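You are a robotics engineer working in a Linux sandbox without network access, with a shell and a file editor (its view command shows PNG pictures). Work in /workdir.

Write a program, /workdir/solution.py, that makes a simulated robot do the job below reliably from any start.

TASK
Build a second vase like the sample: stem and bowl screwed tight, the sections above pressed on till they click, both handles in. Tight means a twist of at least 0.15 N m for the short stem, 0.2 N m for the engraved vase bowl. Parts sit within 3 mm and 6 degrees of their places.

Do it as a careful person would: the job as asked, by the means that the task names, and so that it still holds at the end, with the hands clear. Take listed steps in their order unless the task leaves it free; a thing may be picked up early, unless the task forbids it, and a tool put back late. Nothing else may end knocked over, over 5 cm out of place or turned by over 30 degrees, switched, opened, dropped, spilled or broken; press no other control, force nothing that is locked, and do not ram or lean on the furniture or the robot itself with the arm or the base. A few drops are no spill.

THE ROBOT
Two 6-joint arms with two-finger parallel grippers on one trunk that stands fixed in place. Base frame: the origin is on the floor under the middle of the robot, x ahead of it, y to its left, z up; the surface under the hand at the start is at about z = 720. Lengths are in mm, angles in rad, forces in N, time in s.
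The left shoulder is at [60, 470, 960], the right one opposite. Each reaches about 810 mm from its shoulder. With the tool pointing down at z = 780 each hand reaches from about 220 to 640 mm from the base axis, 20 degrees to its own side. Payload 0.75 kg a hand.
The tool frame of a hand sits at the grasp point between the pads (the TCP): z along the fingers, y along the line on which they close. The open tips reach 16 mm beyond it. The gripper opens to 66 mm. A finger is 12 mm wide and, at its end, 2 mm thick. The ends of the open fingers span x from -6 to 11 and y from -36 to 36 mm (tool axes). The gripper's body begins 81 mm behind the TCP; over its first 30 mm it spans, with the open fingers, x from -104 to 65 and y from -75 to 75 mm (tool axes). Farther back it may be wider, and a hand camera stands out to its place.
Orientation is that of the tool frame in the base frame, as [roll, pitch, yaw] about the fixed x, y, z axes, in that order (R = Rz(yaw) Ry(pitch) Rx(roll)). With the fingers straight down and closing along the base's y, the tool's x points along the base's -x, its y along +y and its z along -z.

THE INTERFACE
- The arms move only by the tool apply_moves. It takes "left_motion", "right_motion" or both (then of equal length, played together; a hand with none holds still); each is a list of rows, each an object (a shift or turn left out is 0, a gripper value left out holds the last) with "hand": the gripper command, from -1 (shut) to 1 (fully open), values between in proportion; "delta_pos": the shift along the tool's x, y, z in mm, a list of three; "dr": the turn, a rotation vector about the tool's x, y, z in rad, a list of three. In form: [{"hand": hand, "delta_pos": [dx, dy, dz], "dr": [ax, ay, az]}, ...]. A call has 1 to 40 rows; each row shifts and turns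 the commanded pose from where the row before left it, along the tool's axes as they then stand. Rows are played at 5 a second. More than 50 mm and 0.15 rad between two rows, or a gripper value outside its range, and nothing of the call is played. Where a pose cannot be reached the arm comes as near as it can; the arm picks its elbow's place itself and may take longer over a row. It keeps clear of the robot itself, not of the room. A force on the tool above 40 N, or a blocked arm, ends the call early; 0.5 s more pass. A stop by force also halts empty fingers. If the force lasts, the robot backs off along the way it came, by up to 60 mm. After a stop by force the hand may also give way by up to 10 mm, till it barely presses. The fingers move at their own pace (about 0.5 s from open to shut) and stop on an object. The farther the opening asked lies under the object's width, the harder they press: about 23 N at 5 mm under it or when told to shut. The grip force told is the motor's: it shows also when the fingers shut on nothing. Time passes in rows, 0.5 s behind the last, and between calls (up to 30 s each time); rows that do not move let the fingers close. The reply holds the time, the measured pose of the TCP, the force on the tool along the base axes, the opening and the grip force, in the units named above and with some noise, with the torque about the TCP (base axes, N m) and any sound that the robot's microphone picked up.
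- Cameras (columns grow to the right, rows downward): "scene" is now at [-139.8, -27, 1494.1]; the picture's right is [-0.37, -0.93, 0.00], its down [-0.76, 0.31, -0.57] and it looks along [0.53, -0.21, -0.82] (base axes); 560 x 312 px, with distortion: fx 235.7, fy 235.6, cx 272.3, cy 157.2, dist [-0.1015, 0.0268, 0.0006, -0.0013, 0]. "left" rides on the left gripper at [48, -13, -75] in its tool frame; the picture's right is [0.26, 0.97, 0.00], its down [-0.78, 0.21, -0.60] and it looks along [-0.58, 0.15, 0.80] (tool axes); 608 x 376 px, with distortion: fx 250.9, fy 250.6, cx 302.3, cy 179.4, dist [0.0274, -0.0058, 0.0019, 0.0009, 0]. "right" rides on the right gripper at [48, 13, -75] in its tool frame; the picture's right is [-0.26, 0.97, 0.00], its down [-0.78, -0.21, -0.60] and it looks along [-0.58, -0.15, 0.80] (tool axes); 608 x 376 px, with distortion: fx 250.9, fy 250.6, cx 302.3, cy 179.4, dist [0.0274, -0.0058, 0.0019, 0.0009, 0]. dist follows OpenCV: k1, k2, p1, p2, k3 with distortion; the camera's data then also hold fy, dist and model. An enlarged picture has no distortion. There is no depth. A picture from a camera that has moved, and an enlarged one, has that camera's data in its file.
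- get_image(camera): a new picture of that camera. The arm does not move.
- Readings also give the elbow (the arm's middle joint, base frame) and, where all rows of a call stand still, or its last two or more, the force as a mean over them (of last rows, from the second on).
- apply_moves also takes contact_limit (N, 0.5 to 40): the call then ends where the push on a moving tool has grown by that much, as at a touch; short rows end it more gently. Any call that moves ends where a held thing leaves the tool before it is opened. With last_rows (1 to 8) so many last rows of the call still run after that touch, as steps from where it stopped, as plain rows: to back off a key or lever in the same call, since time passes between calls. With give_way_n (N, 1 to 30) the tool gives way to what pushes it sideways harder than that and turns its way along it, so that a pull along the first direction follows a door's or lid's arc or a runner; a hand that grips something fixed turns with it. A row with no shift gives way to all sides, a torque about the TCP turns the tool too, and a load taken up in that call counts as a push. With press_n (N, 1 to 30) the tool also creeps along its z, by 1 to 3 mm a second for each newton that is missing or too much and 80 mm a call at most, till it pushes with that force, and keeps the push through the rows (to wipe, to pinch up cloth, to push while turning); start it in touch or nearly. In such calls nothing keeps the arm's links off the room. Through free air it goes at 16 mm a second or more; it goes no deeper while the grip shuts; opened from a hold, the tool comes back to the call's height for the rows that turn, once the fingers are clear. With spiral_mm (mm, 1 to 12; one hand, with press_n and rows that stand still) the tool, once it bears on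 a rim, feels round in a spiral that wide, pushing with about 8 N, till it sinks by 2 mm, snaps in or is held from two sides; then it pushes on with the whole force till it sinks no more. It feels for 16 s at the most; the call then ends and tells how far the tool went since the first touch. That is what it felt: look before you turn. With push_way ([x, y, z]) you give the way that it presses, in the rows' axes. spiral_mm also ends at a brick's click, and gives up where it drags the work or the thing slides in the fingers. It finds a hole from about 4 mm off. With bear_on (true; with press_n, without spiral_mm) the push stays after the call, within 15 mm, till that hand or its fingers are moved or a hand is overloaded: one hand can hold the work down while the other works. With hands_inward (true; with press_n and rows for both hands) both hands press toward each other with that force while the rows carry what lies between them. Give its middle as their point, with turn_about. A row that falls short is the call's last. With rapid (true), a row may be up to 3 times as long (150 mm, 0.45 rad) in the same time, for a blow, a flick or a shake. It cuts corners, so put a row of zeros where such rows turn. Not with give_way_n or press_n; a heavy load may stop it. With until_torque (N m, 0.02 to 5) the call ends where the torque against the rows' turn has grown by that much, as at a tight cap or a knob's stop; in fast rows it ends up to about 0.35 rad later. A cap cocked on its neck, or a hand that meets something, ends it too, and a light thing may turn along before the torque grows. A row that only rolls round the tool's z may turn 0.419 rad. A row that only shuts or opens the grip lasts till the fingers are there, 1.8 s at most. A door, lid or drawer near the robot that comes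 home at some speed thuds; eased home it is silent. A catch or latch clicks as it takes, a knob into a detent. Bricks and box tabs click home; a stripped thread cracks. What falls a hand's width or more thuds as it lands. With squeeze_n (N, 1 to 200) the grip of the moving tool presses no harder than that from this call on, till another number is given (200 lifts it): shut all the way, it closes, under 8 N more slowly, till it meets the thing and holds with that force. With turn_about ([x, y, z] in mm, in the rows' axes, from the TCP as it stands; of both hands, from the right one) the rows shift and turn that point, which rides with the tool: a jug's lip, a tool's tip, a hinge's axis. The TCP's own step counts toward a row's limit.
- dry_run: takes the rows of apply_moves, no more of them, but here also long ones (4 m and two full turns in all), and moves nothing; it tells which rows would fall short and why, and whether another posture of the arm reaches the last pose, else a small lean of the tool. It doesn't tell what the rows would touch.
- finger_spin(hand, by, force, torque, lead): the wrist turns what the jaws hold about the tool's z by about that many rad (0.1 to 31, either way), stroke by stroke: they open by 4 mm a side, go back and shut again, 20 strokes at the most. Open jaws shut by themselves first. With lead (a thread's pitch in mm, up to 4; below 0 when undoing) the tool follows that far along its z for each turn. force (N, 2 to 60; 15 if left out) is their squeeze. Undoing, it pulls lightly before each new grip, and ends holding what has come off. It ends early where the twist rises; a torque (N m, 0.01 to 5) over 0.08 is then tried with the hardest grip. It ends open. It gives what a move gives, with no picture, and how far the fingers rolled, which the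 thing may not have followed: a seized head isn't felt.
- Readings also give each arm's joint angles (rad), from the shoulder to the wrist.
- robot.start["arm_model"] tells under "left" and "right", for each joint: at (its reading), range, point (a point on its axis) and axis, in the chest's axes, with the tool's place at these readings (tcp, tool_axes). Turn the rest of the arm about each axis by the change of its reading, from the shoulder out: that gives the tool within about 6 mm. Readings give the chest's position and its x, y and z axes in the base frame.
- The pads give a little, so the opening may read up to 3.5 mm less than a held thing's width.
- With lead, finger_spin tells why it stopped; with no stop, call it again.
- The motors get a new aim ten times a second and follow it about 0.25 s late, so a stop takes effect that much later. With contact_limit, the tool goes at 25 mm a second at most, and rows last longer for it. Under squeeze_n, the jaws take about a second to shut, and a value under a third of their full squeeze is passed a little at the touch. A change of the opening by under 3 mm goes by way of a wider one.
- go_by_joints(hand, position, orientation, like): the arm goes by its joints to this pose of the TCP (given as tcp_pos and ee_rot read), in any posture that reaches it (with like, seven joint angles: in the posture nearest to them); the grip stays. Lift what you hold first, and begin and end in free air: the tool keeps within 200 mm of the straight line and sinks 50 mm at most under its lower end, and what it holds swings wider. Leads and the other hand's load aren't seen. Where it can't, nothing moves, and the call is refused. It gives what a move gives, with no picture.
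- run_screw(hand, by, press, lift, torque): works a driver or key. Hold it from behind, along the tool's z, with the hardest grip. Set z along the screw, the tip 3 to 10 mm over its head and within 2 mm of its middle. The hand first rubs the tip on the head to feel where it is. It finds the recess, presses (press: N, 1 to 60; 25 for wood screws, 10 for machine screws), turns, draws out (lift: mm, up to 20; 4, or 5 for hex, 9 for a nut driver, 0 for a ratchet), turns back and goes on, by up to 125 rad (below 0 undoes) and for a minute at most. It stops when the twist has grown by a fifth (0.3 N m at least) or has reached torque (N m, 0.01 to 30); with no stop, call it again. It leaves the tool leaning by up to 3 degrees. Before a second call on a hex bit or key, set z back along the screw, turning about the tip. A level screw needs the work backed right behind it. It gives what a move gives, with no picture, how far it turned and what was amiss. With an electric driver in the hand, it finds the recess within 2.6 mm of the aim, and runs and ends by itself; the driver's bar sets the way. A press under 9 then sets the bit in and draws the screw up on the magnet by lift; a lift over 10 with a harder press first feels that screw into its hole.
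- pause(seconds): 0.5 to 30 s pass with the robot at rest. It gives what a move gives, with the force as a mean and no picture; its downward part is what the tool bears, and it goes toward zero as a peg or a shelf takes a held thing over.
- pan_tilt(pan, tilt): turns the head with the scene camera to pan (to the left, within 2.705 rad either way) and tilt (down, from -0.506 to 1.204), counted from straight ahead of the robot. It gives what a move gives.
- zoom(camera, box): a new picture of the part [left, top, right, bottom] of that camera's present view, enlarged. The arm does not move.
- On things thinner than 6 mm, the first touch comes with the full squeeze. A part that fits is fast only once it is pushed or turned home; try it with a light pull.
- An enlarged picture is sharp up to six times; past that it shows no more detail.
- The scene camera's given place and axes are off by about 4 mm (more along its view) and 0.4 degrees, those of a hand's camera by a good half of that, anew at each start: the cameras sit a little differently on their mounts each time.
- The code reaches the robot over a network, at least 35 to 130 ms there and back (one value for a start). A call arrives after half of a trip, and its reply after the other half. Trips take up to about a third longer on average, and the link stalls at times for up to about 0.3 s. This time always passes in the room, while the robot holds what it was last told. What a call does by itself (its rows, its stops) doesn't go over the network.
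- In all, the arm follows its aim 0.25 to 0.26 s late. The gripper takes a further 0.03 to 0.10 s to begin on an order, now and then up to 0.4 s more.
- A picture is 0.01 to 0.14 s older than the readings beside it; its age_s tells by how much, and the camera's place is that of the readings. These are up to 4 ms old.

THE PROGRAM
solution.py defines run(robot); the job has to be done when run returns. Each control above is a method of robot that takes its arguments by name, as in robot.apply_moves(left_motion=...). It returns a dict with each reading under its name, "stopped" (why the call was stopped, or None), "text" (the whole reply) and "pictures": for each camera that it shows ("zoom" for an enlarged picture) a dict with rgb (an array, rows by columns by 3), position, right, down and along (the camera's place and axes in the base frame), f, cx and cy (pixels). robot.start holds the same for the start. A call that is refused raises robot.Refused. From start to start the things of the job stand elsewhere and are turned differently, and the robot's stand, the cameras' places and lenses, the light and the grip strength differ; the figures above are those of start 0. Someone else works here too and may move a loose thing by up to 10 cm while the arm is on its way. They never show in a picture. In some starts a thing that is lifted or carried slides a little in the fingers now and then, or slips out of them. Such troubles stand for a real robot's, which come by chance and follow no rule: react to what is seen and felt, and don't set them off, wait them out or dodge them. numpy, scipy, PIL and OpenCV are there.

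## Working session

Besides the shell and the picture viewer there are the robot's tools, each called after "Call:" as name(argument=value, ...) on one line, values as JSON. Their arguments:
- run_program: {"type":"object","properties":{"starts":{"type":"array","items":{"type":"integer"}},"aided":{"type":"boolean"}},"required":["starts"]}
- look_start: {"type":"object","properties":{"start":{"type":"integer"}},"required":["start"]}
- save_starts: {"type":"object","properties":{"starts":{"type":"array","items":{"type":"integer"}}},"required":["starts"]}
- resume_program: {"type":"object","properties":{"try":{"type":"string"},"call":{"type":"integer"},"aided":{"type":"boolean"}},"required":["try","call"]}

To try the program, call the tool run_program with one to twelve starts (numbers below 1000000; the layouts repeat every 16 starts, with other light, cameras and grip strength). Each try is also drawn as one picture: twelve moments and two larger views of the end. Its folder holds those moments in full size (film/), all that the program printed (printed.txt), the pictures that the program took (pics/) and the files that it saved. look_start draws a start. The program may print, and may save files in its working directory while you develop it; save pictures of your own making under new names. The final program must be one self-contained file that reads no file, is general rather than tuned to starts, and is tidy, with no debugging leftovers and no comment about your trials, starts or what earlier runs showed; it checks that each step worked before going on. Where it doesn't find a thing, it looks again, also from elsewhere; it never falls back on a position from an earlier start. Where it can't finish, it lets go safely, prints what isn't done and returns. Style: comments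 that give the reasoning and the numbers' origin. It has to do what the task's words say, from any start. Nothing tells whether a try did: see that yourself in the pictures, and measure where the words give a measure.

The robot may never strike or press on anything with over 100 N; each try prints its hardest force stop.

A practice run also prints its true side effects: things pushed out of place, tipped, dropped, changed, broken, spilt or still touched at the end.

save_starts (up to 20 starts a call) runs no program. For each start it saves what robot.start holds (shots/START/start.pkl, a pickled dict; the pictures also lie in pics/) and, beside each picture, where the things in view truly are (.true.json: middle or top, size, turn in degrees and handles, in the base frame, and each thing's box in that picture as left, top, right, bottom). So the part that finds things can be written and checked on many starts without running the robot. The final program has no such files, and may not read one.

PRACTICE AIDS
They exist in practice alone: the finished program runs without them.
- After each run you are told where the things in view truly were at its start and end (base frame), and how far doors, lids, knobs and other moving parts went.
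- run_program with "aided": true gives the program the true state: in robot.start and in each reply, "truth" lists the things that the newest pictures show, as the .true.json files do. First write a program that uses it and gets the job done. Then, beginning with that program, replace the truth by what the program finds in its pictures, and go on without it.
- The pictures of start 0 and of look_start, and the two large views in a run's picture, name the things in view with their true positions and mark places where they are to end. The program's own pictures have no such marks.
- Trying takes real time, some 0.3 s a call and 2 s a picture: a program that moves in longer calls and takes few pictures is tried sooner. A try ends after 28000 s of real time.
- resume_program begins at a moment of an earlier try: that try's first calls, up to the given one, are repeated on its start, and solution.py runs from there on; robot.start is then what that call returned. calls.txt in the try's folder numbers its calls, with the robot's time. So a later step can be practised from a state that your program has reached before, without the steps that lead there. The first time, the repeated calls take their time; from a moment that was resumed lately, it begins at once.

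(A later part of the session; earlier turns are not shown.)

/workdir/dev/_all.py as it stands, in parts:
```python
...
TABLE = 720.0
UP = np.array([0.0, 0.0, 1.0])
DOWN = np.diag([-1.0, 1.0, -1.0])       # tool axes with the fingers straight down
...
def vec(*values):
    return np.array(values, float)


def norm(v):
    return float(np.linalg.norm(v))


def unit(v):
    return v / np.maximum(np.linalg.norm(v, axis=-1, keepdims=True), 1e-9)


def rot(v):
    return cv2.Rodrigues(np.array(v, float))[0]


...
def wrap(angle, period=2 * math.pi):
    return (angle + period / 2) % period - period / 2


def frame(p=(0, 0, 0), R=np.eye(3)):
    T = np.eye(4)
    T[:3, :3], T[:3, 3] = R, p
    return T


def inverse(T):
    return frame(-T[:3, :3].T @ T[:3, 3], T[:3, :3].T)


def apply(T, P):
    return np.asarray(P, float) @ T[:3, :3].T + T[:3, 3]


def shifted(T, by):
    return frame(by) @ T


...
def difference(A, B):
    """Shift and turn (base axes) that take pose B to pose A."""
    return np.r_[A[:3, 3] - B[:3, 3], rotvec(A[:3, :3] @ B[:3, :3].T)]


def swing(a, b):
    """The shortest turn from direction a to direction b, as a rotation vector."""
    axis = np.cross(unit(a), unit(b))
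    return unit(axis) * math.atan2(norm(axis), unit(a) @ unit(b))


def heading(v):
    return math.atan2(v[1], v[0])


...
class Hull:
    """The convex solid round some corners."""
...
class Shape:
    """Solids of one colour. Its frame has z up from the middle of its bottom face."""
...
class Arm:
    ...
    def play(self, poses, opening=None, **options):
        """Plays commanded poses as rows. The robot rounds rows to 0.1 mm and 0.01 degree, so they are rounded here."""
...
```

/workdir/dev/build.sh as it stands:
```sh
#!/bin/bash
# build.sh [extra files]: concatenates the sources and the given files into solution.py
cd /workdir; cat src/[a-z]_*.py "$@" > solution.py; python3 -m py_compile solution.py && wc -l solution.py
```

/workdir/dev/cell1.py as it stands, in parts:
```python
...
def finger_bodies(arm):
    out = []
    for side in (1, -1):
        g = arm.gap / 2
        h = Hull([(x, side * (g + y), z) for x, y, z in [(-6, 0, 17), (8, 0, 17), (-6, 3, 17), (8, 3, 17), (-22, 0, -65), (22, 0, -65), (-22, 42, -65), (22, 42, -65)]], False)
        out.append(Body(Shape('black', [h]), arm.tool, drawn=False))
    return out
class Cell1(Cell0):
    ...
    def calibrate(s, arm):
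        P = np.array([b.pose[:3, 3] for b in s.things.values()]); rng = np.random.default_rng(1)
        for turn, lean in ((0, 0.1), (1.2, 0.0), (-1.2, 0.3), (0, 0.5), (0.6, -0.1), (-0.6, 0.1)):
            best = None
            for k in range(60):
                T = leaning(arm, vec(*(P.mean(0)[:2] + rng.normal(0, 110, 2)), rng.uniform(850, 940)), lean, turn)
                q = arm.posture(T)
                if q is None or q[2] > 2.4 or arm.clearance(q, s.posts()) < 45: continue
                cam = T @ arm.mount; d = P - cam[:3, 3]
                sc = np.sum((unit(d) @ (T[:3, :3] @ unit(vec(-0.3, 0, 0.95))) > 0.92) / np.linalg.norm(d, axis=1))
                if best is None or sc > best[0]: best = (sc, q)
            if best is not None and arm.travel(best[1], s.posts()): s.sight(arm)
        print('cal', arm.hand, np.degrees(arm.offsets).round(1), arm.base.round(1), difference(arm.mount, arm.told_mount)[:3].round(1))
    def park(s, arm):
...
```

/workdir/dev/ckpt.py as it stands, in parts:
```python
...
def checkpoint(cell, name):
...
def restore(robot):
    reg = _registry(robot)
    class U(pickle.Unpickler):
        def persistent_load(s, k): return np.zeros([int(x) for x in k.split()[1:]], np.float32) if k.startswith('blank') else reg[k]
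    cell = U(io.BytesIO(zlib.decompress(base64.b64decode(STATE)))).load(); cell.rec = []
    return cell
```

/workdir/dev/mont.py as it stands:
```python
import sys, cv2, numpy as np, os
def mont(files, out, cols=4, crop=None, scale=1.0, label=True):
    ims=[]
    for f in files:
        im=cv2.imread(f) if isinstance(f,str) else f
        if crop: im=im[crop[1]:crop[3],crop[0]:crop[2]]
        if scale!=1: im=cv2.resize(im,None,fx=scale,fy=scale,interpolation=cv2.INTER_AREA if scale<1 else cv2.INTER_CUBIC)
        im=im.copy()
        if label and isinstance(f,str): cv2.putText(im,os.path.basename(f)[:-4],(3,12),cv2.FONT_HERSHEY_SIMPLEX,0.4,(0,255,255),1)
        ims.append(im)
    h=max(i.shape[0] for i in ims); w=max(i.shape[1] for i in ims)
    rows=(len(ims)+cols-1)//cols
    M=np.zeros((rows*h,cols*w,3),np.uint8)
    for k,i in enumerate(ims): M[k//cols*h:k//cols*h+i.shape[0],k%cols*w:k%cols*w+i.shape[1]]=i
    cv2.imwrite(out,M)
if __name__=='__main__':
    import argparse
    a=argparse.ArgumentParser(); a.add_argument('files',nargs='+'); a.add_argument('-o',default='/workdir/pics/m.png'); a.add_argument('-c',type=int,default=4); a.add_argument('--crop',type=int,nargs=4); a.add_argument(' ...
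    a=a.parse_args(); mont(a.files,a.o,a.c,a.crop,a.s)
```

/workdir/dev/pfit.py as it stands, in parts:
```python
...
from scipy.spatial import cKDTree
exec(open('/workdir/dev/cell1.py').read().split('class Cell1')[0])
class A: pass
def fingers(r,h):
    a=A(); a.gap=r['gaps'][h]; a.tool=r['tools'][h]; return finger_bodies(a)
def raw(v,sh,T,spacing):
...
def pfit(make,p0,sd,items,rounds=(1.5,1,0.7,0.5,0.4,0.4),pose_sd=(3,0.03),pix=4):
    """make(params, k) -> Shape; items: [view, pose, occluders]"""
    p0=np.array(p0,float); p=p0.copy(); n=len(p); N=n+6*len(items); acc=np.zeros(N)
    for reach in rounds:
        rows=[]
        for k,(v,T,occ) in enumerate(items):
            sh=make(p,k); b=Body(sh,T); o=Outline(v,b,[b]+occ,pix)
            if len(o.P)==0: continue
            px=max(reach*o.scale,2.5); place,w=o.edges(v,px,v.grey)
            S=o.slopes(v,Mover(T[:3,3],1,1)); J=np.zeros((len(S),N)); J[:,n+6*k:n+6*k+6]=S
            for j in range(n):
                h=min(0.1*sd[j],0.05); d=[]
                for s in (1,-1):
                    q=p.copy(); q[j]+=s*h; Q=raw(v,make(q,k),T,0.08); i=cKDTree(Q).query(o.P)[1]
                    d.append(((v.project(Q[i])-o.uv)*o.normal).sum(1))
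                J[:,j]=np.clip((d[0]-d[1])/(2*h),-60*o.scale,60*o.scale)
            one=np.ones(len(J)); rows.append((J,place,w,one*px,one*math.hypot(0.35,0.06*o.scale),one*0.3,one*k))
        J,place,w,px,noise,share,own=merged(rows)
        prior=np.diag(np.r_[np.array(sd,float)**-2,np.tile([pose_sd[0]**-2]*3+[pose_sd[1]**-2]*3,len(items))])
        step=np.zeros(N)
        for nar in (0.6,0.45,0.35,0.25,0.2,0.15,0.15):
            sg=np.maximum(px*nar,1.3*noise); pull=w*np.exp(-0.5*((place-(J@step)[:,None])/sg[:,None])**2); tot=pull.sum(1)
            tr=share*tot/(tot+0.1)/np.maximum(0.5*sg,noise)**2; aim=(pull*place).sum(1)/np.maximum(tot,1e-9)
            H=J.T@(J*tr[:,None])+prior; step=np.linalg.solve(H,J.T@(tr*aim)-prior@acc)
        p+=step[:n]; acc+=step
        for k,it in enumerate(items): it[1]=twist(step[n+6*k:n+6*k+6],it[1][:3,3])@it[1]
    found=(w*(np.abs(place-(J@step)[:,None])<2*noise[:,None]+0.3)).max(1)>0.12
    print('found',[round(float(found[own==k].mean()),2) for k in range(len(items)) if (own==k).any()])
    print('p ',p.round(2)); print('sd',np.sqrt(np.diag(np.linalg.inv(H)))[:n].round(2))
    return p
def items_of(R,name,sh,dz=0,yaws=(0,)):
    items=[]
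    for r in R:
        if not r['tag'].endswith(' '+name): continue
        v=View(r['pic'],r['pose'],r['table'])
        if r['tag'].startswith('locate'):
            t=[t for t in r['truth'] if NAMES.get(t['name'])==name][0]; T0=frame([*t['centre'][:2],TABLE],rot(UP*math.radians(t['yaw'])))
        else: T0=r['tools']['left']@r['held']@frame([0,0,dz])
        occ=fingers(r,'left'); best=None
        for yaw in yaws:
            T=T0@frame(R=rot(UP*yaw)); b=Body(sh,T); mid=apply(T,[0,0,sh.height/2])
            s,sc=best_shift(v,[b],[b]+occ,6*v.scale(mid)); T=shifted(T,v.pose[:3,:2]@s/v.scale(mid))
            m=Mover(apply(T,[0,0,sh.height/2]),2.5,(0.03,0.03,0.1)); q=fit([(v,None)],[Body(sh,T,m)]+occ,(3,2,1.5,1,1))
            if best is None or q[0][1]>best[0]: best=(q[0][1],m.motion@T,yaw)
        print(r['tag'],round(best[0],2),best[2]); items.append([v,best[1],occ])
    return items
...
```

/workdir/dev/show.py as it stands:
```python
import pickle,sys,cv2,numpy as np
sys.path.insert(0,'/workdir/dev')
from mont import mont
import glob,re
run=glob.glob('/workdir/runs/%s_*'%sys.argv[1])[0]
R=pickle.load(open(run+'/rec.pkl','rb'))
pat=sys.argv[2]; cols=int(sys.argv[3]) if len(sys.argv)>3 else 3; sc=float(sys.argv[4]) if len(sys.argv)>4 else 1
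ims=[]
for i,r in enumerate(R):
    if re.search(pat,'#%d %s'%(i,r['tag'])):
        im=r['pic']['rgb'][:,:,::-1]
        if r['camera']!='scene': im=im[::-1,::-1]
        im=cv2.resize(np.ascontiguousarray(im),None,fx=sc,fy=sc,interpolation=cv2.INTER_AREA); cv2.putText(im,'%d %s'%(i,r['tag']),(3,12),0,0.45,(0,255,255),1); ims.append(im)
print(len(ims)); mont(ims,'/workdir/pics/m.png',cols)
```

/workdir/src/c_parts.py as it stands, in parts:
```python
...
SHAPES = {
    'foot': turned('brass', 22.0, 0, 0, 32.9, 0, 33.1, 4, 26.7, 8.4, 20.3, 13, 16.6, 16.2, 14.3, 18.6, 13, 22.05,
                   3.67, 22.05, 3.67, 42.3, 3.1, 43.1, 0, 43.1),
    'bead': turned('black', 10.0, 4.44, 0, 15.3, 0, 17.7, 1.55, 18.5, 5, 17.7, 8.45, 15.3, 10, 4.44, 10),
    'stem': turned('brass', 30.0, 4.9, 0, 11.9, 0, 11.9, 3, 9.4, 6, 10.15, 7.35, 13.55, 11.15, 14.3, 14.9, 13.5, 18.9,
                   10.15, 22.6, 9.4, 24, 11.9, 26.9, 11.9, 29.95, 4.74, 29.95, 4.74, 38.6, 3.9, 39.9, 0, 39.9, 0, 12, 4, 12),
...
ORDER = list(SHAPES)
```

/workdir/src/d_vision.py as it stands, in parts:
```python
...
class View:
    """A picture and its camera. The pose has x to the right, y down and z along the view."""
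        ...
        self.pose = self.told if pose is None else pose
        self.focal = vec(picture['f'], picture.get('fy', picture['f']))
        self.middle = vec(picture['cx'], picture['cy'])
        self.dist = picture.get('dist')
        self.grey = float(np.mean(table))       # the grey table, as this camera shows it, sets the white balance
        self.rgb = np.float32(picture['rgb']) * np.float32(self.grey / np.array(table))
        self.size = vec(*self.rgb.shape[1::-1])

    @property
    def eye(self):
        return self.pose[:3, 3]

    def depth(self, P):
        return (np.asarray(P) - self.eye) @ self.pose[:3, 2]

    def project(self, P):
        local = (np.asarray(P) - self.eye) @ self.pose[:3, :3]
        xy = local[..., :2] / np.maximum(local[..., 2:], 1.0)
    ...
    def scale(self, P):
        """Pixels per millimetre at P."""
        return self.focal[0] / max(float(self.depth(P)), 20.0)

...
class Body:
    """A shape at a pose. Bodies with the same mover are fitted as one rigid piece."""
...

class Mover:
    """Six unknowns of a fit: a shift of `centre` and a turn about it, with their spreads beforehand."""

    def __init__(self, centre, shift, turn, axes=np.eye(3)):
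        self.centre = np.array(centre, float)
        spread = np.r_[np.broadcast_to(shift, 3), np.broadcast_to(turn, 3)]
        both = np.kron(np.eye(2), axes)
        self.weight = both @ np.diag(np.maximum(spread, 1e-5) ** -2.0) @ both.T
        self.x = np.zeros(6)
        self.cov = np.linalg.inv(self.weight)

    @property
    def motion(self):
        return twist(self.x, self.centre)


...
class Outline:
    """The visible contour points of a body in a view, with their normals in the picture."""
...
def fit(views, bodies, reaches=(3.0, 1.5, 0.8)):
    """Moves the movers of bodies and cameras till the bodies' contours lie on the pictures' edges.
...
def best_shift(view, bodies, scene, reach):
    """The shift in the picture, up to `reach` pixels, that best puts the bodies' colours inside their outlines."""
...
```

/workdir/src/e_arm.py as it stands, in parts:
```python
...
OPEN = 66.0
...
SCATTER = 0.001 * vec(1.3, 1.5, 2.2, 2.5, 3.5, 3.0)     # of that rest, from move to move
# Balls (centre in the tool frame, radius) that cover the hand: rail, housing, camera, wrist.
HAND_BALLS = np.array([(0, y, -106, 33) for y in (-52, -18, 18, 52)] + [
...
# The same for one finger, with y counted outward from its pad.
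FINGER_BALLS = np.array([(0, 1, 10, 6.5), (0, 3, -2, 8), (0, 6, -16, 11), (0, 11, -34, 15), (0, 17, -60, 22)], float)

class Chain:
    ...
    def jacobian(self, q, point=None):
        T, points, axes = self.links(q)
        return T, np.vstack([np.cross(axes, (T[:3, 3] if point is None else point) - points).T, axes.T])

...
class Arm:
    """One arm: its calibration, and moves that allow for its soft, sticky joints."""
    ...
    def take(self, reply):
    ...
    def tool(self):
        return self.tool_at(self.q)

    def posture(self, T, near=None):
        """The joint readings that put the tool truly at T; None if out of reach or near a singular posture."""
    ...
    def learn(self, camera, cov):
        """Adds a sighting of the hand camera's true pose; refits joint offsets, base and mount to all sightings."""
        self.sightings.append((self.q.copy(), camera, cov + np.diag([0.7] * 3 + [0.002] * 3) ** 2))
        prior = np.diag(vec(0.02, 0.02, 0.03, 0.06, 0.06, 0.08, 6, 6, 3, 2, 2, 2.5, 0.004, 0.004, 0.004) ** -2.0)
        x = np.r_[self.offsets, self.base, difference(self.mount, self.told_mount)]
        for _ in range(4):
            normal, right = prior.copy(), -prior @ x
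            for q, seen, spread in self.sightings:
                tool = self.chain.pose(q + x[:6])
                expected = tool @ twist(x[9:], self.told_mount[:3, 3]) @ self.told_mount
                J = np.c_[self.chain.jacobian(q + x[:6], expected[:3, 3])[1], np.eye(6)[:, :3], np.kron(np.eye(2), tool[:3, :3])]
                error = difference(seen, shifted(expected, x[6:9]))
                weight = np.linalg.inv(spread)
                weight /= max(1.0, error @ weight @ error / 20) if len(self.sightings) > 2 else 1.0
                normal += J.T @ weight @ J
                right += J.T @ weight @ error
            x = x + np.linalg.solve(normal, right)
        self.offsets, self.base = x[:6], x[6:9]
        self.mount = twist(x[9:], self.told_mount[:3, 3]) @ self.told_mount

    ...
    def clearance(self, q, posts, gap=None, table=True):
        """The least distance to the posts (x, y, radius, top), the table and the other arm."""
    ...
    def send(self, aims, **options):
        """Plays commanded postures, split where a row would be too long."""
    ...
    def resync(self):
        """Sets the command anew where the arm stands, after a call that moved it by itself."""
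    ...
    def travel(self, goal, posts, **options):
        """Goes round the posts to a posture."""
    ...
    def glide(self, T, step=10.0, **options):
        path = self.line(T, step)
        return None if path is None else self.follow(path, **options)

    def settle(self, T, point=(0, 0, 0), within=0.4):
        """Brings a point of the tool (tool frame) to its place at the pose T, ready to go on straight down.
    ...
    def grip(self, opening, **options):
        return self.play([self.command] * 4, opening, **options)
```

```bash
cd /workdir; python3 - <<'EOF'
s=open('src/c_parts.py').read()
s+='''

def fingers(gap):
    """Both fingers in the tool frame, as fitted to pictures: a wedge at the tip, and a rough bound behind it."""
    tip = [(x, y, 16) for x in (-1.2, 8.7) for y in (-0.1, 1.5)]
    middle = [(x, y, -30) for x in (-18.2, 17.7) for y in (4.65, 22.2)]
    root = [(x, y, z) for x, z in ((-22, -62), (30, -55), (28, -40)) for y in (6, 28)]
    solids = []
    for side in (1, -1):
        place = lambda corners: (np.array(corners) + [0, gap / 2, 0]) * [1, side, 1]
        solids += [Hull(place(tip + middle), above=-22), Hull(place(middle + root), drawn=False)]
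    return Shape('black', solids)
'''
open('src/c_parts.py','w').write(s)

s=open('src/d_vision.py').read()
old=s[s.index('class Mover:'):s.index('    @property\n    def motion')]
s=s.replace(old,'''def spread(shift, turn):
    """The covariance of independent shifts (mm) and turns (rad)."""
    return np.diag(np.maximum(np.r_[np.broadcast_to(shift, 3), np.broadcast_to(turn, 3)], 1e-5) ** 2.0)


class Mover:
    """Six unknowns of a fit: a shift of `centre` and a turn about it, with their covariance beforehand."""

    def __init__(self, centre, cov):
        self.centre, self.cov, self.weight = np.array(centre, float), cov, np.linalg.inv(cov)
        self.x = np.zeros(6)

''')
open('src/d_vision.py','w').write(s)

s=open('src/e_arm.py').read()
s=s.replace('''# Balls (centre in the tool frame''','''STIFFNESS = 1000 * vec(43, 265, 227, 10, 37, 10.4)     # N mm per rad that a joint is held off its command
# Balls (centre in the tool frame''')
s=s.replace("prior = np.diag(vec(0.02, 0.02, 0.03, 0.06, 0.06, 0.08, 6, 6, 3, 2, 2, 2.5, 0.004, 0.004, 0.004) ** -2.0)",
"prior = np.diag(vec(0.02, 0.02, 0.03, 0.06, 0.06, 0.08, 6, 6, 4, 0.5, 0.5, 0.4, 0.003, 0.003, 0.003) ** -2.0)")
s=s.replace("told_mount","first_mount")
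s=s.replace("FINGER_BALLS = np.array([(0, 1, 10, 6.5), (0, 3, -2, 8), (0, 6, -16, 11), (0, 11, -34, 15), (0, 17, -60, 22)], float)",
"FINGER_BALLS = np.array([(3.5, 2, 10, 7), (2, 5, -2, 10), (1, 9, -16, 14), (3, 14, -34, 21), (4, 17, -58, 26)], float)")
s+='''
    def pushing(self, q, force, point):
        """The command that, with the joints held at q, presses with a force (N, base axes) at a point."""
        J = self.chain.jacobian(q + self.offsets, point - self.base)[1]
        return q - self.friction[:, 0] + J[:3].T @ force / STIFFNESS

    def ramp(self, aim, rows, rest=0, **options):
        return self.send([self.aim + (aim - self.aim) * min(k / rows, 1) for k in range(1, rows + rest + 1)], **options)
'''
open('src/e_arm.py','w').write(s)
import re
for f in ('dev/pfit.py','dev/fitprof.py'):
    s=open(f).read()
    s=s.replace("Mover(T[:3,3],1,1)","Mover(T[:3,3],spread(1,1))").replace("2.5,(0.03,0.03,0.1))","spread(2.5,(0.03,0.03,0.1)))").replace("def fingers(r,h)","def occl(r,h)").replace("occ=fingers(r,","occ=occl(r,")
    s=s.replace("exec(open('/workdir/dev/cell1.py').read().split('class Cell1')[0])\n","").replace("a=A(); a.gap=r['gaps'][h]; a.tool=r['tools'][h]; return finger_bodies(a)","return [Body(fingers(r['gaps'][h]),r['tools'][h],drawn=False)]")
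    open(f,'w').write(s)
EOF
cat > src/f_cell.py <<'EOF'


# ---------------------------------------------------------------- the cell

class Trouble(Exception):
    """A step that could not be done."""


def facing(P, towards, lean=0.0, turn=0.0):
    """A tool pose whose fingers lean from straight down toward a heading; its camera is behind them."""
    return frame(P, rot(UP * towards) @ rot([0, -lean, 0]) @ DOWN @ rot([0, 0, turn]))


class Cell:
    """The robot with its cameras, and what is known of the things on the table."""

    def __init__(self, robot):
        self.robot, self.arms, self.heard = robot, {}, ''
        self.lenses = {name: View(picture) for name, picture in robot.start['pictures'].items()}
        self.greys = {}         # the table's colour in each camera
        self.loose = {}         # name: Body, for what stands on the table
        self.fixed = []         # posts (x, y, radius, top) round what is not to be touched
        self.built = []         # names of the sections on the new vase
        self.vase, self.vase_cov = None, None
        for hand in ('left', 'right'):
            self.arms[hand] = Arm(self, hand)
        for arm in self.arms.values():
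            arm.resync()

    def call(self, name, **options):
        reply = getattr(self.robot, name)(**options)
        if 'left_tcp_pos' in reply:
            for arm in self.arms.values():
                arm.take(reply)
        self.heard += ''.join(line for line in reply['text'].splitlines() if 'heard' in line)
        return reply

    def look(self, camera, at=None, span=30.0):
        """A picture; with `at`, enlarged so that it reaches about `span` mm above and below that point."""
        lens, arm = self.lenses[camera], self.arms.get(camera)
        if arm is not None:
            lens.pose = arm.tool @ arm.mount
        if at is None:
            picture = self.call('get_image', camera=camera)['pictures'][camera]
        else:
            half = np.clip(span * lens.scale(at) / lens.size[1], 1 / 12, 1 / 2) * lens.size
            middle = np.clip(lens.project(at), half, lens.size - half)
            corners = [int(round(v)) for v in (*(middle - half), *(middle + half))]
            picture = self.call('zoom', camera=camera, box=corners)['pictures']['zoom']
        if camera not in self.greys:
            self.greys[camera] = np.median(np.float32(picture['rgb'])[:120].reshape(-1, 3), axis=0)
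        view = View(picture, None if arm is None else lens.pose, self.greys[camera])
        lens.pose = view.pose
        return view

    # -- what stands where

    def seat(self, count=None):
        """The height at which the section after the first `count` ones rests."""
        return sum(SHAPES[name].seat for name in ORDER[:len(self.built) if count is None else count])

    def sections(self, mover=None):
        return [Body(SHAPES[name], self.vase @ frame([0, 0, self.seat(k)]), mover) for k, name in enumerate(self.built)]

    def hands(self, drawn=None):
        return [Body(fingers(arm.gap), arm.tool, drawn=arm is drawn) for arm in self.arms.values()]

    def bystanders(self, but=None):
        return [Body(body.shape, body.pose, drawn=False) for name, body in self.loose.items() if name != but]

    def posts(self, but=None):
        bodies = [body for name, body in self.loose.items() if name != but] + (self.sections() if but != 'vase' else [])
        return self.fixed + [(*body.pose[:2, 3], body.shape.radius, body.pose[2, 3] + body.shape.height) for body in bodies]

    def go(self, arm, T, **options):
        q = arm.posture(T)
        return q is not None and arm.travel(q, self.posts(), **options) is not None

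    def park(self, arm):
        side = np.sign(arm.chain.shoulder[1])
        self.go(arm, facing([280, 500 * side, 1080], 0.13 * side, 0.1))

    # -- calibration

    def find_mount(self, arm, views):
        """The camera's place on the hand, from where it sees the open fingers."""
        camera, poses = Mover(arm.mount[:3, 3], spread(2.5, 0.003)), [view.pose for view in views]
        for view in views:
            view.pose = arm.first_mount
        fit([(view, camera) for view in views], [Body(fingers(arm.gap), np.eye(4))], (5, 4, 3, 2, 1.5, 1, 0.7))
        arm.mount = arm.first_mount = views[0].pose
        for view, pose in zip(views, poses):
            view.pose = pose

    def sight(self, arm):
        """Finds the hand camera's true pose from the parts that it sees."""
        view = self.look(arm.hand)
        if not arm.sightings:
            self.find_mount(arm, [view])
        bodies, expected, best = list(self.loose.values()), arm.tool @ arm.mount, None
        scene = bodies + self.hands()
        for roll in np.radians(np.arange(-8, 9, 2) if not arm.sightings else (-2, 0, 2)):
            view.pose = expected @ frame(R=rot([0, 0, roll]))
            shift, score = best_shift(view, bodies, scene, 40 if len(arm.sightings) < 3 else 20)
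            if best is None or score > best[0]:
                best = score, view.pose @ frame(R=rot([shift[1] / 280, -shift[0] / 280, 0]))
        view.pose = best[1]
        camera = Mover(view.eye, spread(10, 0.05))
        counts, shares = np.transpose(fit([(view, camera)], scene, (10, 8, 6, 4, 3, 2, 1.5, 1)))
        if counts @ shares > max(0.5 * counts.sum(), 80):
            arm.learn(view.pose, 2 * camera.cov)

    def calibrate(self, arm):
        """Sights the parts from postures that differ in every joint."""
        places = np.array([body.pose[:3, 3] for body in self.loose.values()])
        random = np.random.default_rng(1)
        for turn, lean in ((0, 0.1), (1.2, 0.0), (-1.2, 0.3), (0, 0.5), (0.6, -0.1), (-0.6, 0.1)):
            best = None
            for _ in range(60):
                P = vec(*(places.mean(0)[:2] + random.normal(0, 110, 2)), random.uniform(850, 940))
                T = facing(P, heading(P - arm.chain.shoulder), lean, turn)
                q = arm.posture(T)
                if q is None or q[2] > 2.4 or arm.clearance(q, self.posts()) < 45:
                    continue
                rays = places - apply(T, arm.mount[:3, 3])
                seen = np.sum((unit(rays) @ T[:3, :3] @ unit(vec(-0.3, 0, 0.95)) > 0.92) / np.linalg.norm(rays, axis=1))
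                if best is None or seen > best[0]:
                    best = seen, q
            if best is not None and arm.travel(best[1], self.posts()):
                self.sight(arm)

    # -- watching from the side

    def watch(self, arm, P, across, keep=125.0):
        """Puts the arm's camera where it sees P from the side, if it can along the heading `across`."""
        posts, natural, choices = self.posts() + [(*P[:2], keep, 2000)], heading(P - arm.chain.shoulder), []
        ray = unit(vec(-0.42, 0.1 * np.sign(arm.chain.shoulder[1]), 0.9))     # passes between the open fingers
        for aside in (0, -0.2, 0.2, -0.4, 0.4):
            for slope in (0.1, 0.25, 0.4, 0.55):
                for far in (240, 270, 300, 340):
                    T = facing([0, 0, 0], natural + aside, math.pi / 2 - slope - 0.44)
                    q = arm.posture(shifted(T, P - apply(T, arm.mount[:3, 3] + far * ray)))
                    if q is not None and q[2] < 2.5 and arm.clearance(q, posts) > 15:
                        choices.append((far / 100 + 2 * slope + 0.5 * abs(aside) + 2 * abs(wrap(natural + aside - across, math.pi)), q))
        return any(arm.travel(q, self.posts()) for _, q in sorted(choices, key=lambda choice: choice[0])[:5])
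EOF
cat > dev/dcell.py <<'EOF'

import sys
np.set_printoptions(precision=2, suppress=True, linewidth=200)
NAMES={'vase foot':'foot','black foot bead':'bead','short stem':'stem','engraved vase bowl':'bowl','copper band':'band','lugged shoulder':'shoulder','copper collar':'collar','black neck':'neck','round knop':'knop','fluted mouth':'mouth'}
STD = ('time_s', 'left_', 'right_', 'chest', 'head pan')
def extra(r): return ' | '.join(l for l in r['text'].split('\n') if not l.startswith(STD) and 'joints allow' not in l)
class DCell(Cell):
    def __init__(s, robot):
        s.ncalls = 0; s.rec = []; s.true = {}; s.tag = ''; s.note(robot.start.get('truth'))
        Cell.__init__(s, robot)
    def note(s, truth):
        for t in truth or []: s.true[NAMES.get(t['name'], t['name'])] = t
    def call(s, name, **kw):
        s.ncalls += 1; r = Cell.call(s, name, **kw); s.r = r; s.note(r.get('truth'))
        if 'left_tcp_pos' in r and extra(r): print('   #', s.ncalls, name, extra(r))
        return r
    def look(s, camera, at=None, span=30.):
        v = Cell.look(s, camera, at, span); p = s.r['pictures']
        s.rec.append(dict(tag=sys._getframe(1).f_code.co_name + ' ' + s.tag, camera=camera, pic=p.get('zoom') or p[camera], pose=v.pose, table=s.greys[camera], tools={h: a.tool for h, a in s.arms.items()}, gaps={h: a.gap for h, a in s.arms.items()}, truth=s.r.get('truth'), view=None))
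        v.index = len(s.rec) - 1
        return v
    def mark(s, v, bodies):
        pts = [Outline(v, b, bodies, 7) for b in bodies if b.drawn]
        s.rec[v.index]['dots'] = [(o.uv, o.rim) for o in pts]; s.rec[v.index]['fitpose'] = v.pose
    def save(s): pickle.dump(s.rec, open('rec.pkl', 'wb'))
    def from_truth(s):
        for n in ORDER:
            t = s.true[n]; s.loose[n] = Body(SHAPES[n], frame([*t['centre'][:2], TABLE], rot(UP * math.radians(t['yaw']))))
        c = s.true['sample vase']['centre']; b = s.true['handle block']['centre']
        s.fixed = [(c[0], c[1], 60, 950), (c[0], c[1], 32, 1010), (c[0] - 80, c[1] - 20, 42, 750), (b[0], b[1], 56, 816), (c[0] + 259, c[1] + 495, 100, 850)]
EOF
cat > dev/job0.py <<'EOF'

GRIP = dict(foot=28, bead=3.5, stem=11, bowl=40, band=4, shoulder=4, collar=4, neck=10, knop=7, mouth=37)   # height of the tips
class Job(DCell):
    def locate(s, arm, name):
        b = s.loose[name]; mid = apply(b.pose, [0, 0, b.shape.height / 2]); s.tag = name
        v = s.look(arm.hand, mid, max(b.shape.radius, b.shape.height / 2) + 14)
        scene = [b] + s.bystanders(name) + s.hands()
        sh, sc = best_shift(v, [b], scene, 7 * v.scale(mid))
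        b.pose = shifted(b.pose, v.pose[:3, :2] @ sh / v.scale(mid))
        m = b.mover = Mover(mid, spread((4, 4, 2), (0.004, 0.004, 0.06)))
        q = fit([(v, None)], scene, (3, 2, 1.2, 0.8, 0.5)); s.mark(v, scene)
        b.pose = m.motion @ b.pose; b.mover = None
        print('locate', name, q[0], (b.pose[:3, 3] - [*s.true[name]['centre'][:2], TABLE]).round(1))
        return m.cov
    def pick(s, arm, name, lean=0., turn=0., x=1.5):
        b = s.loose[name]
        def grasp():
            P = apply(b.pose, [0, 0, GRIP[name]])
            return facing(P, heading(P - arm.chain.shoulder), lean, turn) @ frame([-x, 0, -16])
        if not s.go(arm, grasp() @ frame([0, 0, -48]), opening=OPEN): print('no way', name); return False
        s.locate(arm, name)
        T = grasp(); top = max(b.shape.height - GRIP[name] + 3, 8)
        if name in ('stem', 'bowl'):
            arm.settle(T @ frame([0, 0, -top]), within=0.5); arm.shift([0, 0, -top], 4)
            arm.shift(T[:3, 3] - arm.tool[:3, 3])
        else:
            arm.glide(T @ frame([0, 0, -top]), 8)
            arm.shift(np.r_[(T @ frame([0, 0, -top]))[:2, 3] - arm.tool[:2, 3], 0])
            arm.glide(T, 5)
            if abs(T[2, 3] - arm.tool[2, 3]) > 1: arm.shift(T[:3, 3] - arm.tool[:3, 3])
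        e = difference(T, arm.tool)
        arm.grip(0)
        arm.held = Body(b.shape, inverse(arm.tool) @ b.pose); arm.held.pose[1, 3] = 0; del s.loose[name]
        print('gripped', name, 'gap', arm.gap, 'err', e[:3].round(1), np.degrees(e[3:]).round(1), 'held', arm.held.pose[:3, 3])
        arm.glide(shifted(arm.tool, [0, 0, 60]), 8)
        return True
    def observe(s, arm, slack=0.3):
        side = arm.other; top = apply(s.vase, [0, 0, s.seat()])
        cov = s.vase_cov + spread(slack, 0.002)
        vm = Mover(top, cov); bodies = s.sections(vm); focus = bodies[-2:]; hm = None
        if arm.held is not None:
            pose = arm.tool @ arm.held.pose; sh = arm.held.shape; mid = apply(pose, [0, 0, sh.height / 2])
            hm = Mover(mid, spread(2, 0.04)); held = Body(sh, pose, hm); bodies.append(held)
            own = s.look(arm.hand, (mid + top) / 2, max(sh.radius, 20) + 16)
            at = (mid + top) / 2; span = max(sh.radius, (mid[2] - top[2] + sh.height / 2) / 2 + 16)
        else:
            own = s.look(arm.hand, top, 48); at = top; span = 50
        sv = s.look(side.hand, at, span)
        scene = bodies + s.hands(arm) + s.bystanders()
        shift, sc = best_shift(sv, [b for b in scene if b.drawn], scene, 8 * sv.scale(at))
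        sv.pose = shifted(sv.pose, -sv.pose[:3, :2] @ shift / sv.scale(at))
        cam = Mover(at, spread(3, 0.008))
        q = fit([(own, None), (sv, cam)], scene, (2.5, 1.5, 1, 0.7, 0.5))
        s.mark(own, scene); s.mark(sv, scene)
        s.vase = vm.motion @ s.vase; s.vase_cov = vm.cov
        txt = 'observe %s vase %s cam %s' % (' '.join('%d:%.2f' % x for x in q[max(len(bodies) - 3, 0):len(bodies) + 2] if x[0]), vm.x[:3], (sv.pose[:3, :2] @ shift / sv.scale(at) - cam.x[:3]).round(1))
        if hm is not None:
            arm.held.pose = inverse(arm.tool) @ hm.motion @ held.pose
            rel = inverse(s.vase @ frame([0, 0, s.seat()])) @ arm.tool @ arm.held.pose
            txt += ' held %s %s rel %s tilt %.1f' % (hm.x[:3], np.degrees(hm.x[3:5]).round(1), s.vase[:3, :3] @ rel[:3, 3], math.degrees(math.acos(min(rel[2, 2], 1))))
        print(txt)
    def over(s, arm, R, height, keep=False):
        """Tool pose, turned like R, with the held part `height` above its seat."""
        if not keep: R = rot(swing(R @ arm.held.pose[:3, 2], s.vase[:3, 2])) @ R
        return frame(apply(s.vase, [0, 0, s.seat() + height]) - R @ arm.held.pose[:3, 3], R)
    def state(s, arm, tag):
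        P = apply(arm.tool, arm.held.pose[:3, 3]) if arm.held is not None else arm.tool[:3, 3]
        print('  ', tag, P - apply(s.vase, [0, 0, s.seat()]), 'F', arm.force, 'T', arm.torque, 'lag', (1000 * (arm.q - arm.aim)).round(0), 'gap', arm.gap)
    def align(s, arm, turn=0., keep=False):
        last = SHAPES[s.built[-1]]; depth = last.height - last.seat if s.built[-1] != 'bead' else 11.1
        R = facing([0, 0, 0], heading(s.vase[:3, 3] - arm.chain.shoulder), 0, turn)[:3, :3]
        s.go(arm, s.over(arm, R, depth + 22, keep))
        arm.glide(s.over(arm, R, depth + 12, keep), 5)
        s.observe(arm)
        for k in range(2):
            n = s.ncalls; ok = arm.settle(s.over(arm, R, depth + 2.5, keep), arm.held.pose[:3, 3]); print('   settle', ok, s.ncalls - n)
            s.observe(arm, 0.15)
            e = s.over(arm, R, depth + 2.5, keep) @ arm.held.pose; e = e[:3, 3] - apply(arm.tool, arm.held.pose[:3, 3])
            if norm(e[:2]) < 0.6: break
        return depth
EOF
cat > dev/x5.py <<'EOF'

def run(robot):
    c = Job(robot); a = c.arms['left']; b = c.arms['right']
    try:
        c.from_truth(); c.park(b)
        c.calibrate(b) if False else None
        c.calibrate(a); c.park(a); c.calibrate(b); c.park(b)
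        for arm in (a, b): print('cal', len(arm.sightings), np.degrees(arm.offsets).round(1), arm.base.round(1), difference(arm.mount, arm.first_mount)[:3].round(1))
        checkpoint(c, 'cal')
        f = c.loose['foot']; P = f.pose[:3, 3]; hd = heading(P - a.chain.shoulder)
        c.watch(b, P + [0, 0, 45], hd + math.pi / 2)
        c.go(a, facing(P + [0, 0, 85], hd)); c.vase_cov = c.locate(a, 'foot') + spread(0.3, 0.003)
        c.vase = c.loose.pop('foot').pose; c.built = ['foot']; c.tag = 'foot'
        c.observe(a)
        c.pick(a, 'bead'); c.tag = 'bead'
        d = c.align(a)
        for k in range(6):
            a.shift([0, 0, -4.2], 1.5); c.state(a, 'down')
        c.observe(a)
        a.grip(50); a.held = None; c.built.append('bead'); a.glide(shifted(a.tool, [0, 0, 45]), 8); c.observe(a, 1.0)
        checkpoint(c, 'bead')
        c.pick(a, 'stem', x=0.5); c.tag = 'stem'
        d = c.align(a, -2.6, True)
        checkpoint(c, 'stem0')
        for k in range(4):
            a.shift([0, 0, -1.5], 1.5); c.state(a, 'down')
        c.observe(a)
    finally:
        c.save()
EOF
python3 - <<'EOF'
s=open('/workdir/dev/show.py').read()
s=s.replace("        if r['camera']!='scene'","        im=np.ascontiguousarray(im)\n        for uv,rim in r.get('dots',[]) if len(sys.argv)<6 else []:\n            for p,k in zip(uv,rim): cv2.circle(im,tuple(int(x) for x in p*16),14,(0,255,0) if k else (255,0,255),-1,cv2.LINE_AA,4)\n        if r['camera']!='scene'")
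open('/workdir/dev/show.py','w').write(s)
EOF
dev/build.sh dev/ckpt.py dev/dcell.py dev/job0.py dev/x5.py
```

```text
1190 solution.py
```

Call:
run_program(starts=[12], aided=true)

```text
start 12: the program ran to its end; ended at 197 s after 108 calls; force stops 0; side effects: tv stem is still touched; picture: runs/016_start12/film.png
truly, at the start (base frame, mm): vase foot middle [374.0, 132.0, 741.0], turned 11.0 degrees; black foot bead middle [288.0, 150.0, 725.0], turned 17.0 degrees; scroll handle middle [358.0, -103.0, 773.0], turned -107.0 degrees; scroll handle middle [304.0, -86.0, 773.0], turned -107.0 degrees; short stem middle [445.0, 243.0, 740.0], turned 109.0 degrees; engraved vase bowl middle [510.0, 185.0, 748.0], turned 2.0 degrees; copper band middle [306.0, 284.0, 731.0], turned -141.0 degrees; lugged shoulder middle [460.0, 442.0, 745.0], turned -176.0 degrees; copper collar middle [536.0, 301.0, 730.0], turned -131.0 degrees; black neck middle [325.0, 466.0, 741.0], turned -164.0 degrees; round knop middle [436.0, 354.0, 734.0], turned 30.0 degrees; fluted mouth middle [309.0, 371.0, 743.0], turned -94.0 degrees; handle block middle [333.0, -88.0, 732.0], turned -17.0 degrees; sample vase middle [505.0, -115.0, 864.0], turned -90.0 degrees; sample sign middle [425.0, -135.0, 733.0], turned -90.0 degrees; spanner middle [620.0, 300.0, 725.0], turned -85.0 degrees
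truly, at the end (base frame, mm): vase foot middle [374.0, 132.0, 741.0], turned 11.0 degrees; black foot bead middle [374.0, 131.0, 747.0], turned 26.0 degrees; scroll handle middle [358.0, -103.0, 773.0], turned -107.0 degrees; scroll handle middle [304.0, -86.0, 773.0], turned -107.0 degrees; short stem middle [374.0, 132.0, 779.0], turned -118.0 degrees; engraved vase bowl middle [510.0, 185.0, 748.0], turned 2.0 degrees; copper band middle [306.0, 284.0, 731.0], turned -141.0 degrees; lugged shoulder middle [460.0, 442.0, 745.0], turned -176.0 degrees; copper collar middle [536.0, 301.0, 730.0], turned -131.0 degrees; black neck middle [325.0, 466.0, 741.0], turned -164.0 degrees; round knop middle [436.0, 354.0, 734.0], turned 30.0 degrees; fluted mouth middle [309.0, 371.0, 743.0], turned -94.0 degrees; handle block middle [333.0, -88.0, 732.0], turned -17.0 degrees; sample sign middle [425.0, -135.0, 733.0], turned -90.0 degrees; sample vase middle [505.0, -115.0, 864.0], turned -90.0 degrees; spanner middle [620.0, 300.0, 725.0], turned -85.0 degrees
.7 0.5 0.1] held [ 3.29  0.   19.5 ]
observe 313:0.94 350:0.93 311:0.72 vase [ 0.13 -0.2  -0.19] cam [ 0.2  0.7 -1.5] held [-0.1   0.77  0.71] [-0.3  0.1] rel [-1.02  2.15 33.6 ] tilt 0.3
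   settle True 8
observe 328:0.92 355:0.92 340:0.74 vase [-0.12 -0.15  0.03] cam [ 0.   0.6 -1.4] held [ 0.04 -0.02 -0.09] [-0.2  0. ] rel [ 0.11 -0.06 24.05] tilt 0.3
   down [ 0.14  0.01 21.85] F [0.5 0.4 0. ] T [ 0.04  0.02 -0.04] lag [-4.  9.  4.  4. -1. -6.] gap 35.3
   down [ 0.16 -0.07 18.97] F [ 1.8 -0.1  0.8] T [ 0.06  0.02 -0.03] lag [-4.  6.  5.  5.  0. -6.] gap 35.3
   down [ 0.18 -0.24 14.33] F [0.4 0.5 0.8] T [ 0.03  0.08 -0.04] lag [-4.  6.  5.  5. -1. -6.] gap 35.3
   down [ 0.09 -0.43  9.76] F [0.2 0.7 0. ] T [0.04 0.01 0.  ] lag [-3.  8.  4.  5. -0. -7.] gap 35.3
   down [ 0.06 -0.13  5.75] F [1.  0.4 0.9] T [ 0.03 -0.01 -0.01] lag [-3.  7.  5.  5. -0. -7.] gap 35.3
   down [ 0.1  -0.23  2.22] F [-0.1 -0.3  0.9] T [ 0.07  0.05 -0.01] lag [-3.  5.  6.  6.  0. -8.] gap 35.3
observe 277:0.94 305:0.96 386:0.75 vase [-0.12  0.16  0.25] cam [ 0.5  0.4 -2. ] held [-0.02  0.06  0.06] [0.2 0.1] rel [ 0.19 -0.31  2.03] tilt 0.3
observe 353:0.89 266:0.77 276:0.91 vase [ 0.39 -0.07  0.11] cam [ 0.1  0.2 -1.8]
checkpoint bead call 70
locate stem (240, 0.9833333333333333) [0.2 0.7 1.7]
gripped stem gap 26.8 err [ 0.8 -0.2  0.8] [-0.1  0.1 -0.3] held [-0.92  0.   25.89]
observe 149:0.87 246:0.89 392:0.91 339:0.72 vase [-0.9  -0.38  0.11] cam [ 1.5  1.  -2.4] held [-0.37  0.35 -0.75] [-0.1  0.3] rel [-0.58  0.7  22.5 ] tilt 0.3
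   settle True 9
observe 130:0.92 242:0.89 396:0.89 362:0.73 vase [ 0.44 -0.08  0.01] cam [ 1.1  1.2 -2.5] held [-0.04  0.05 -0.09] [0.1 0.2] rel [-0.61  0.31 13.16] tilt 0.2
   settle True 5
observe 134:0.93 242:0.90 398:0.89 361:0.74 vase [-0.05  0.11  0.06] cam [ 1.   0.9 -2.3] held [ 0.01 -0.04  0.06] [0. 0.] rel [-0.01 -0.27 13.49] tilt 0.2
checkpoint stem0 call 102
   down [-0.42 -0.26 12.33] F [ 0.8 -0.3 -0.4] T [0.04 0.02 0.  ] lag [-6.  8.  3. -0.  2. -4.] gap 26.8
   down [-0.29 -0.22 10.65] F [ 1.1 -0.1  0.3] T [ 0.06  0.03 -0.07] lag [-6.  8.  3. -0.  1. -4.] gap 26.8
   down [-1.04  0.39  8.03] F [-1.7  0.9  0. ] T [ 0.02  0.02 -0.04] lag [-6. 10.  3.  0.  3. -4.] gap 26.8
   down [-0.86 -0.19  6.97] F [0.  0.1 0.5] T [ 0.06  0.01 -0.04] lag [-5.  9.  4.  0.  1. -4.] gap 26.8
observe 125:0.92 240:0.88 407:0.87 379:0.73 vase [-0.09 -0.22  0.07] cam [ 0.8  1.  -2.3] held [-0.01  0.   -0.05] [-0.  -0.1] rel [-0.75  0.04  6.86] tilt 0.3
```

```bash
cd /workdir; head -12 runs/016_start12/printed.txt; python3 dev/show.py 016 'observe|locate' 5 0.6
```

```text
cal 6 [-0.5 -0.3 -0.7  1.3  1.4 -1.8] [-1.1  1.3 -4.4] [-0.1  0.2 -0. ]
cal 5 [ 0.5 -0.1  0.4 -0.9 -1.2  2. ] [-0.2  0.3  1.8] [ 0.1  0.3 -0.1]
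checkpoint cal call 30
locate foot (256, 0.953125) [-0.3 -0.8  0.2]
observe 548:0.93 249:0.69 vase [-0.1   0.07 -0.14] cam [ 0.2  0.2 -1.5]
locate bead (217, 0.8202764976958525) [-0.3 -1.9 -1.5]
gripped bead gap 35.3 err [-0.8  2.4 -0.7] [0.7 0.5 0.1] held [ 3.29  0.   19.5 ]
observe 313:0.94 350:0.93 311:0.72 vase [ 0.13 -0.2  -0.19] cam [ 0.2  0.7 -1.5] held [-0.1   0.77  0.71] [-0.3  0.1] rel [-1.02  2.15 33.6 ] tilt 0.3
   settle True 8
observe 328:0.92 355:0.92 340:0.74 vase [-0.12 -0.15  0.03] cam [ 0.   0.6 -1.4] held [ 0.04 -0.02 -0.09] [-0.2  0. ] rel [ 0.11 -0.06 24.05] tilt 0.3
   down [ 0.14  0.01 21.85] F [0.5 0.4 0. ] T [ 0.04  0.02 -0.04] lag [-4.  9.  4.  4. -1. -6.] gap 35.3
   down [ 0.16 -0.07 18.97] F [ 1.8 -0.1  0.8] T [ 0.06  0.02 -0.03] lag [-4.  6.  5.  5.  0. -6.] gap 35.3
21
```

View /workdir/pics/m.png

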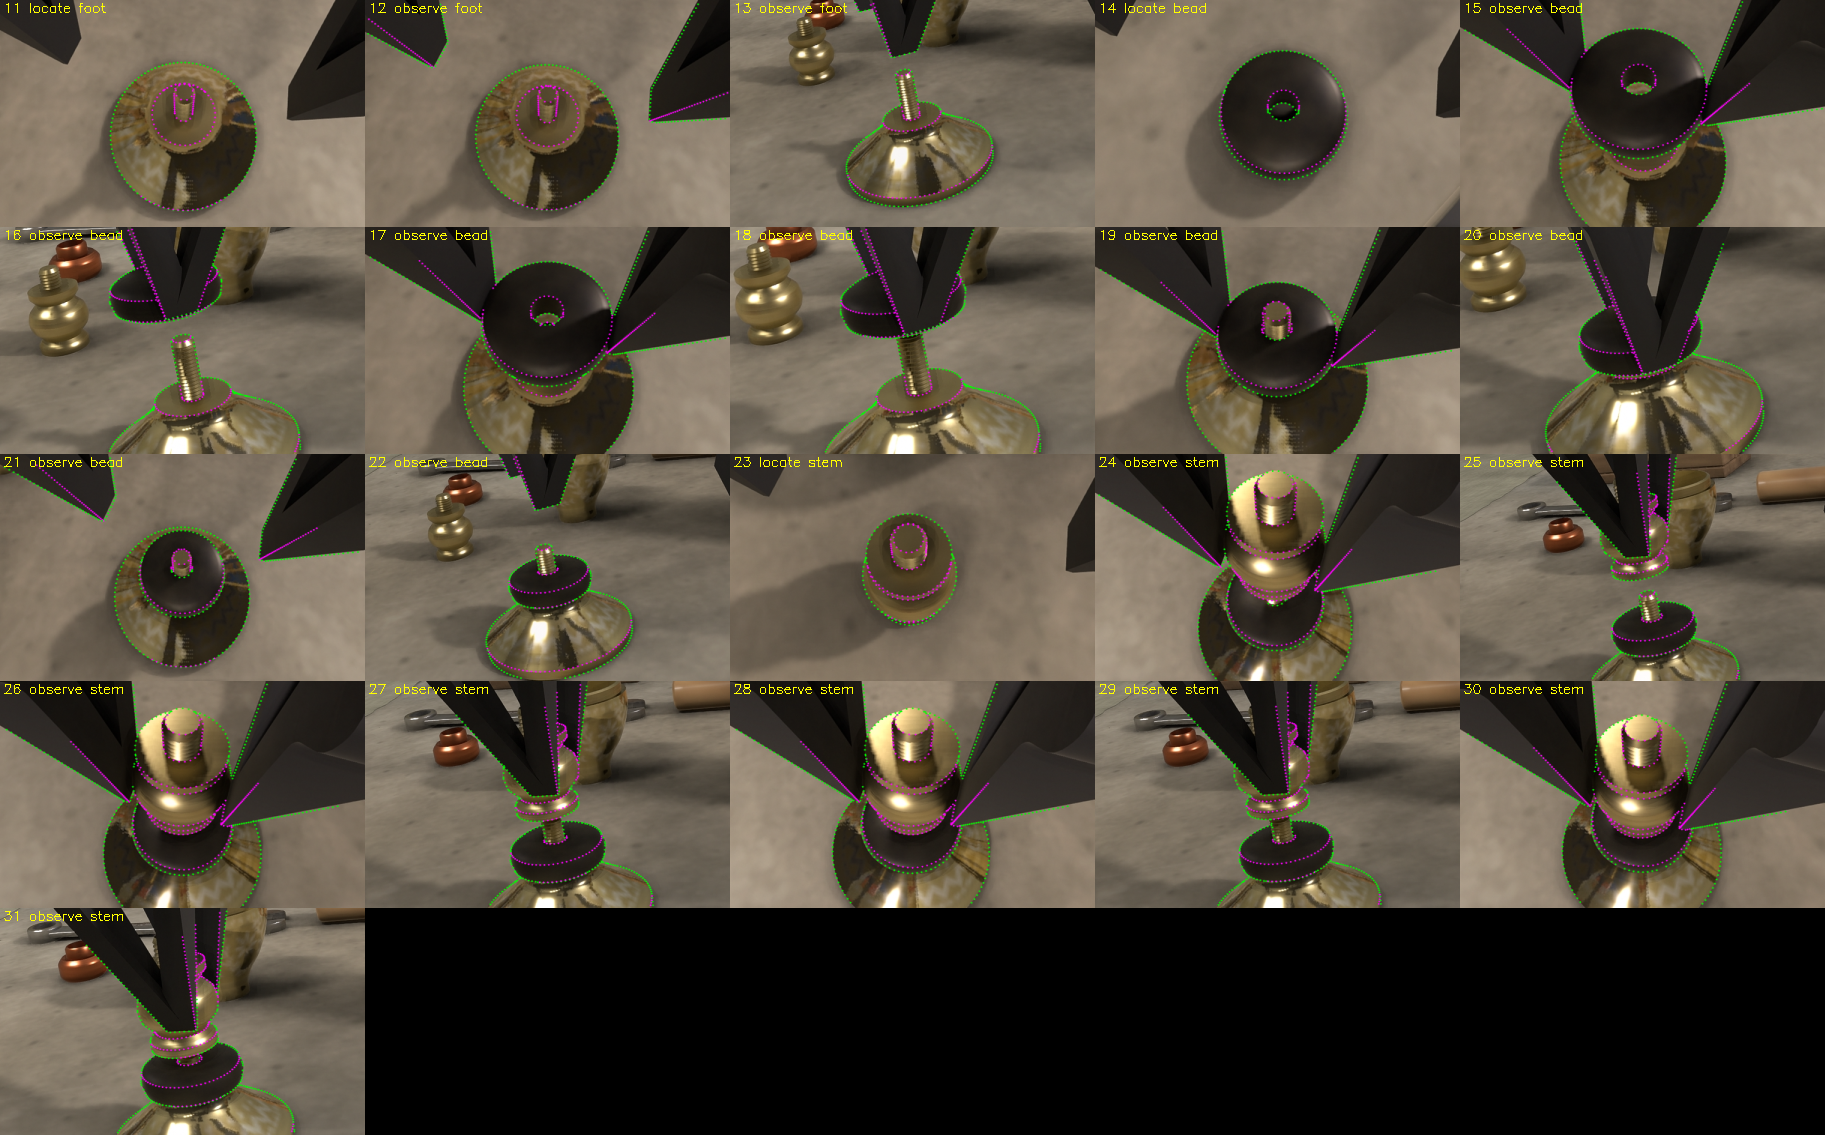

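```bash
cd /workdir; cat >> dev/job0.py <<'EOF'
    def roll(s, arm, angle, rate=0.4, **kw):
        n = int(abs(angle) / rate) + 1
        return arm.play([arm.command @ frame(R=rot([0, 0, angle * k / n])) for k in range(1, n + 1)], **kw)
    def press(s, arm, F, rows=4, q=None):
        P = apply(arm.tool, arm.held.pose[:3, 3]) if arm.held is not None else apply(arm.tool, [3.5, 0, 16])
        return arm.ramp(arm.pushing(arm.q if q is None else q, vec(0, 0, -F), P), rows, 1)
EOF
cat > dev/x6.py <<'EOF'

def run(robot):
    c = restore(robot); a = c.arms['left']; b = c.arms['right']
    try:
        for k in range(5):
            a.shift([0, 0, -2.5], 1.5); c.state(a, 'down')
        q = a.q.copy()
        for F in (0, 6, 12):
            c.press(a, F, q=q); c.state(a, 'press %d' % F)
        c.observe(a)
        for k in range(3):
            for j in range(2):
                c.roll(a, 2.6); c.state(a, 'roll')
            c.observe(a)
            c.press(a, 0); c.state(a, 'relax')
            a.grip(38); c.roll(a, -5.2); c.state(a, 'back'); a.grip(0); c.state(a, 'shut')
            a.held.pose = inverse(a.tool) @ c.vase @ frame([0, 0, c.seat() + (inverse(c.vase) @ a.tool @ a.held.pose)[2, 3] - c.seat()])
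            c.press(a, 12); c.state(a, 'press')
        c.observe(a)
    finally:
        c.save()
EOF
dev/build.sh dev/ckpt.py runs/016_start12/ck_stem0.txt dev/dcell.py dev/job0.py dev/x6.py
```

```text
1189 solution.py
```

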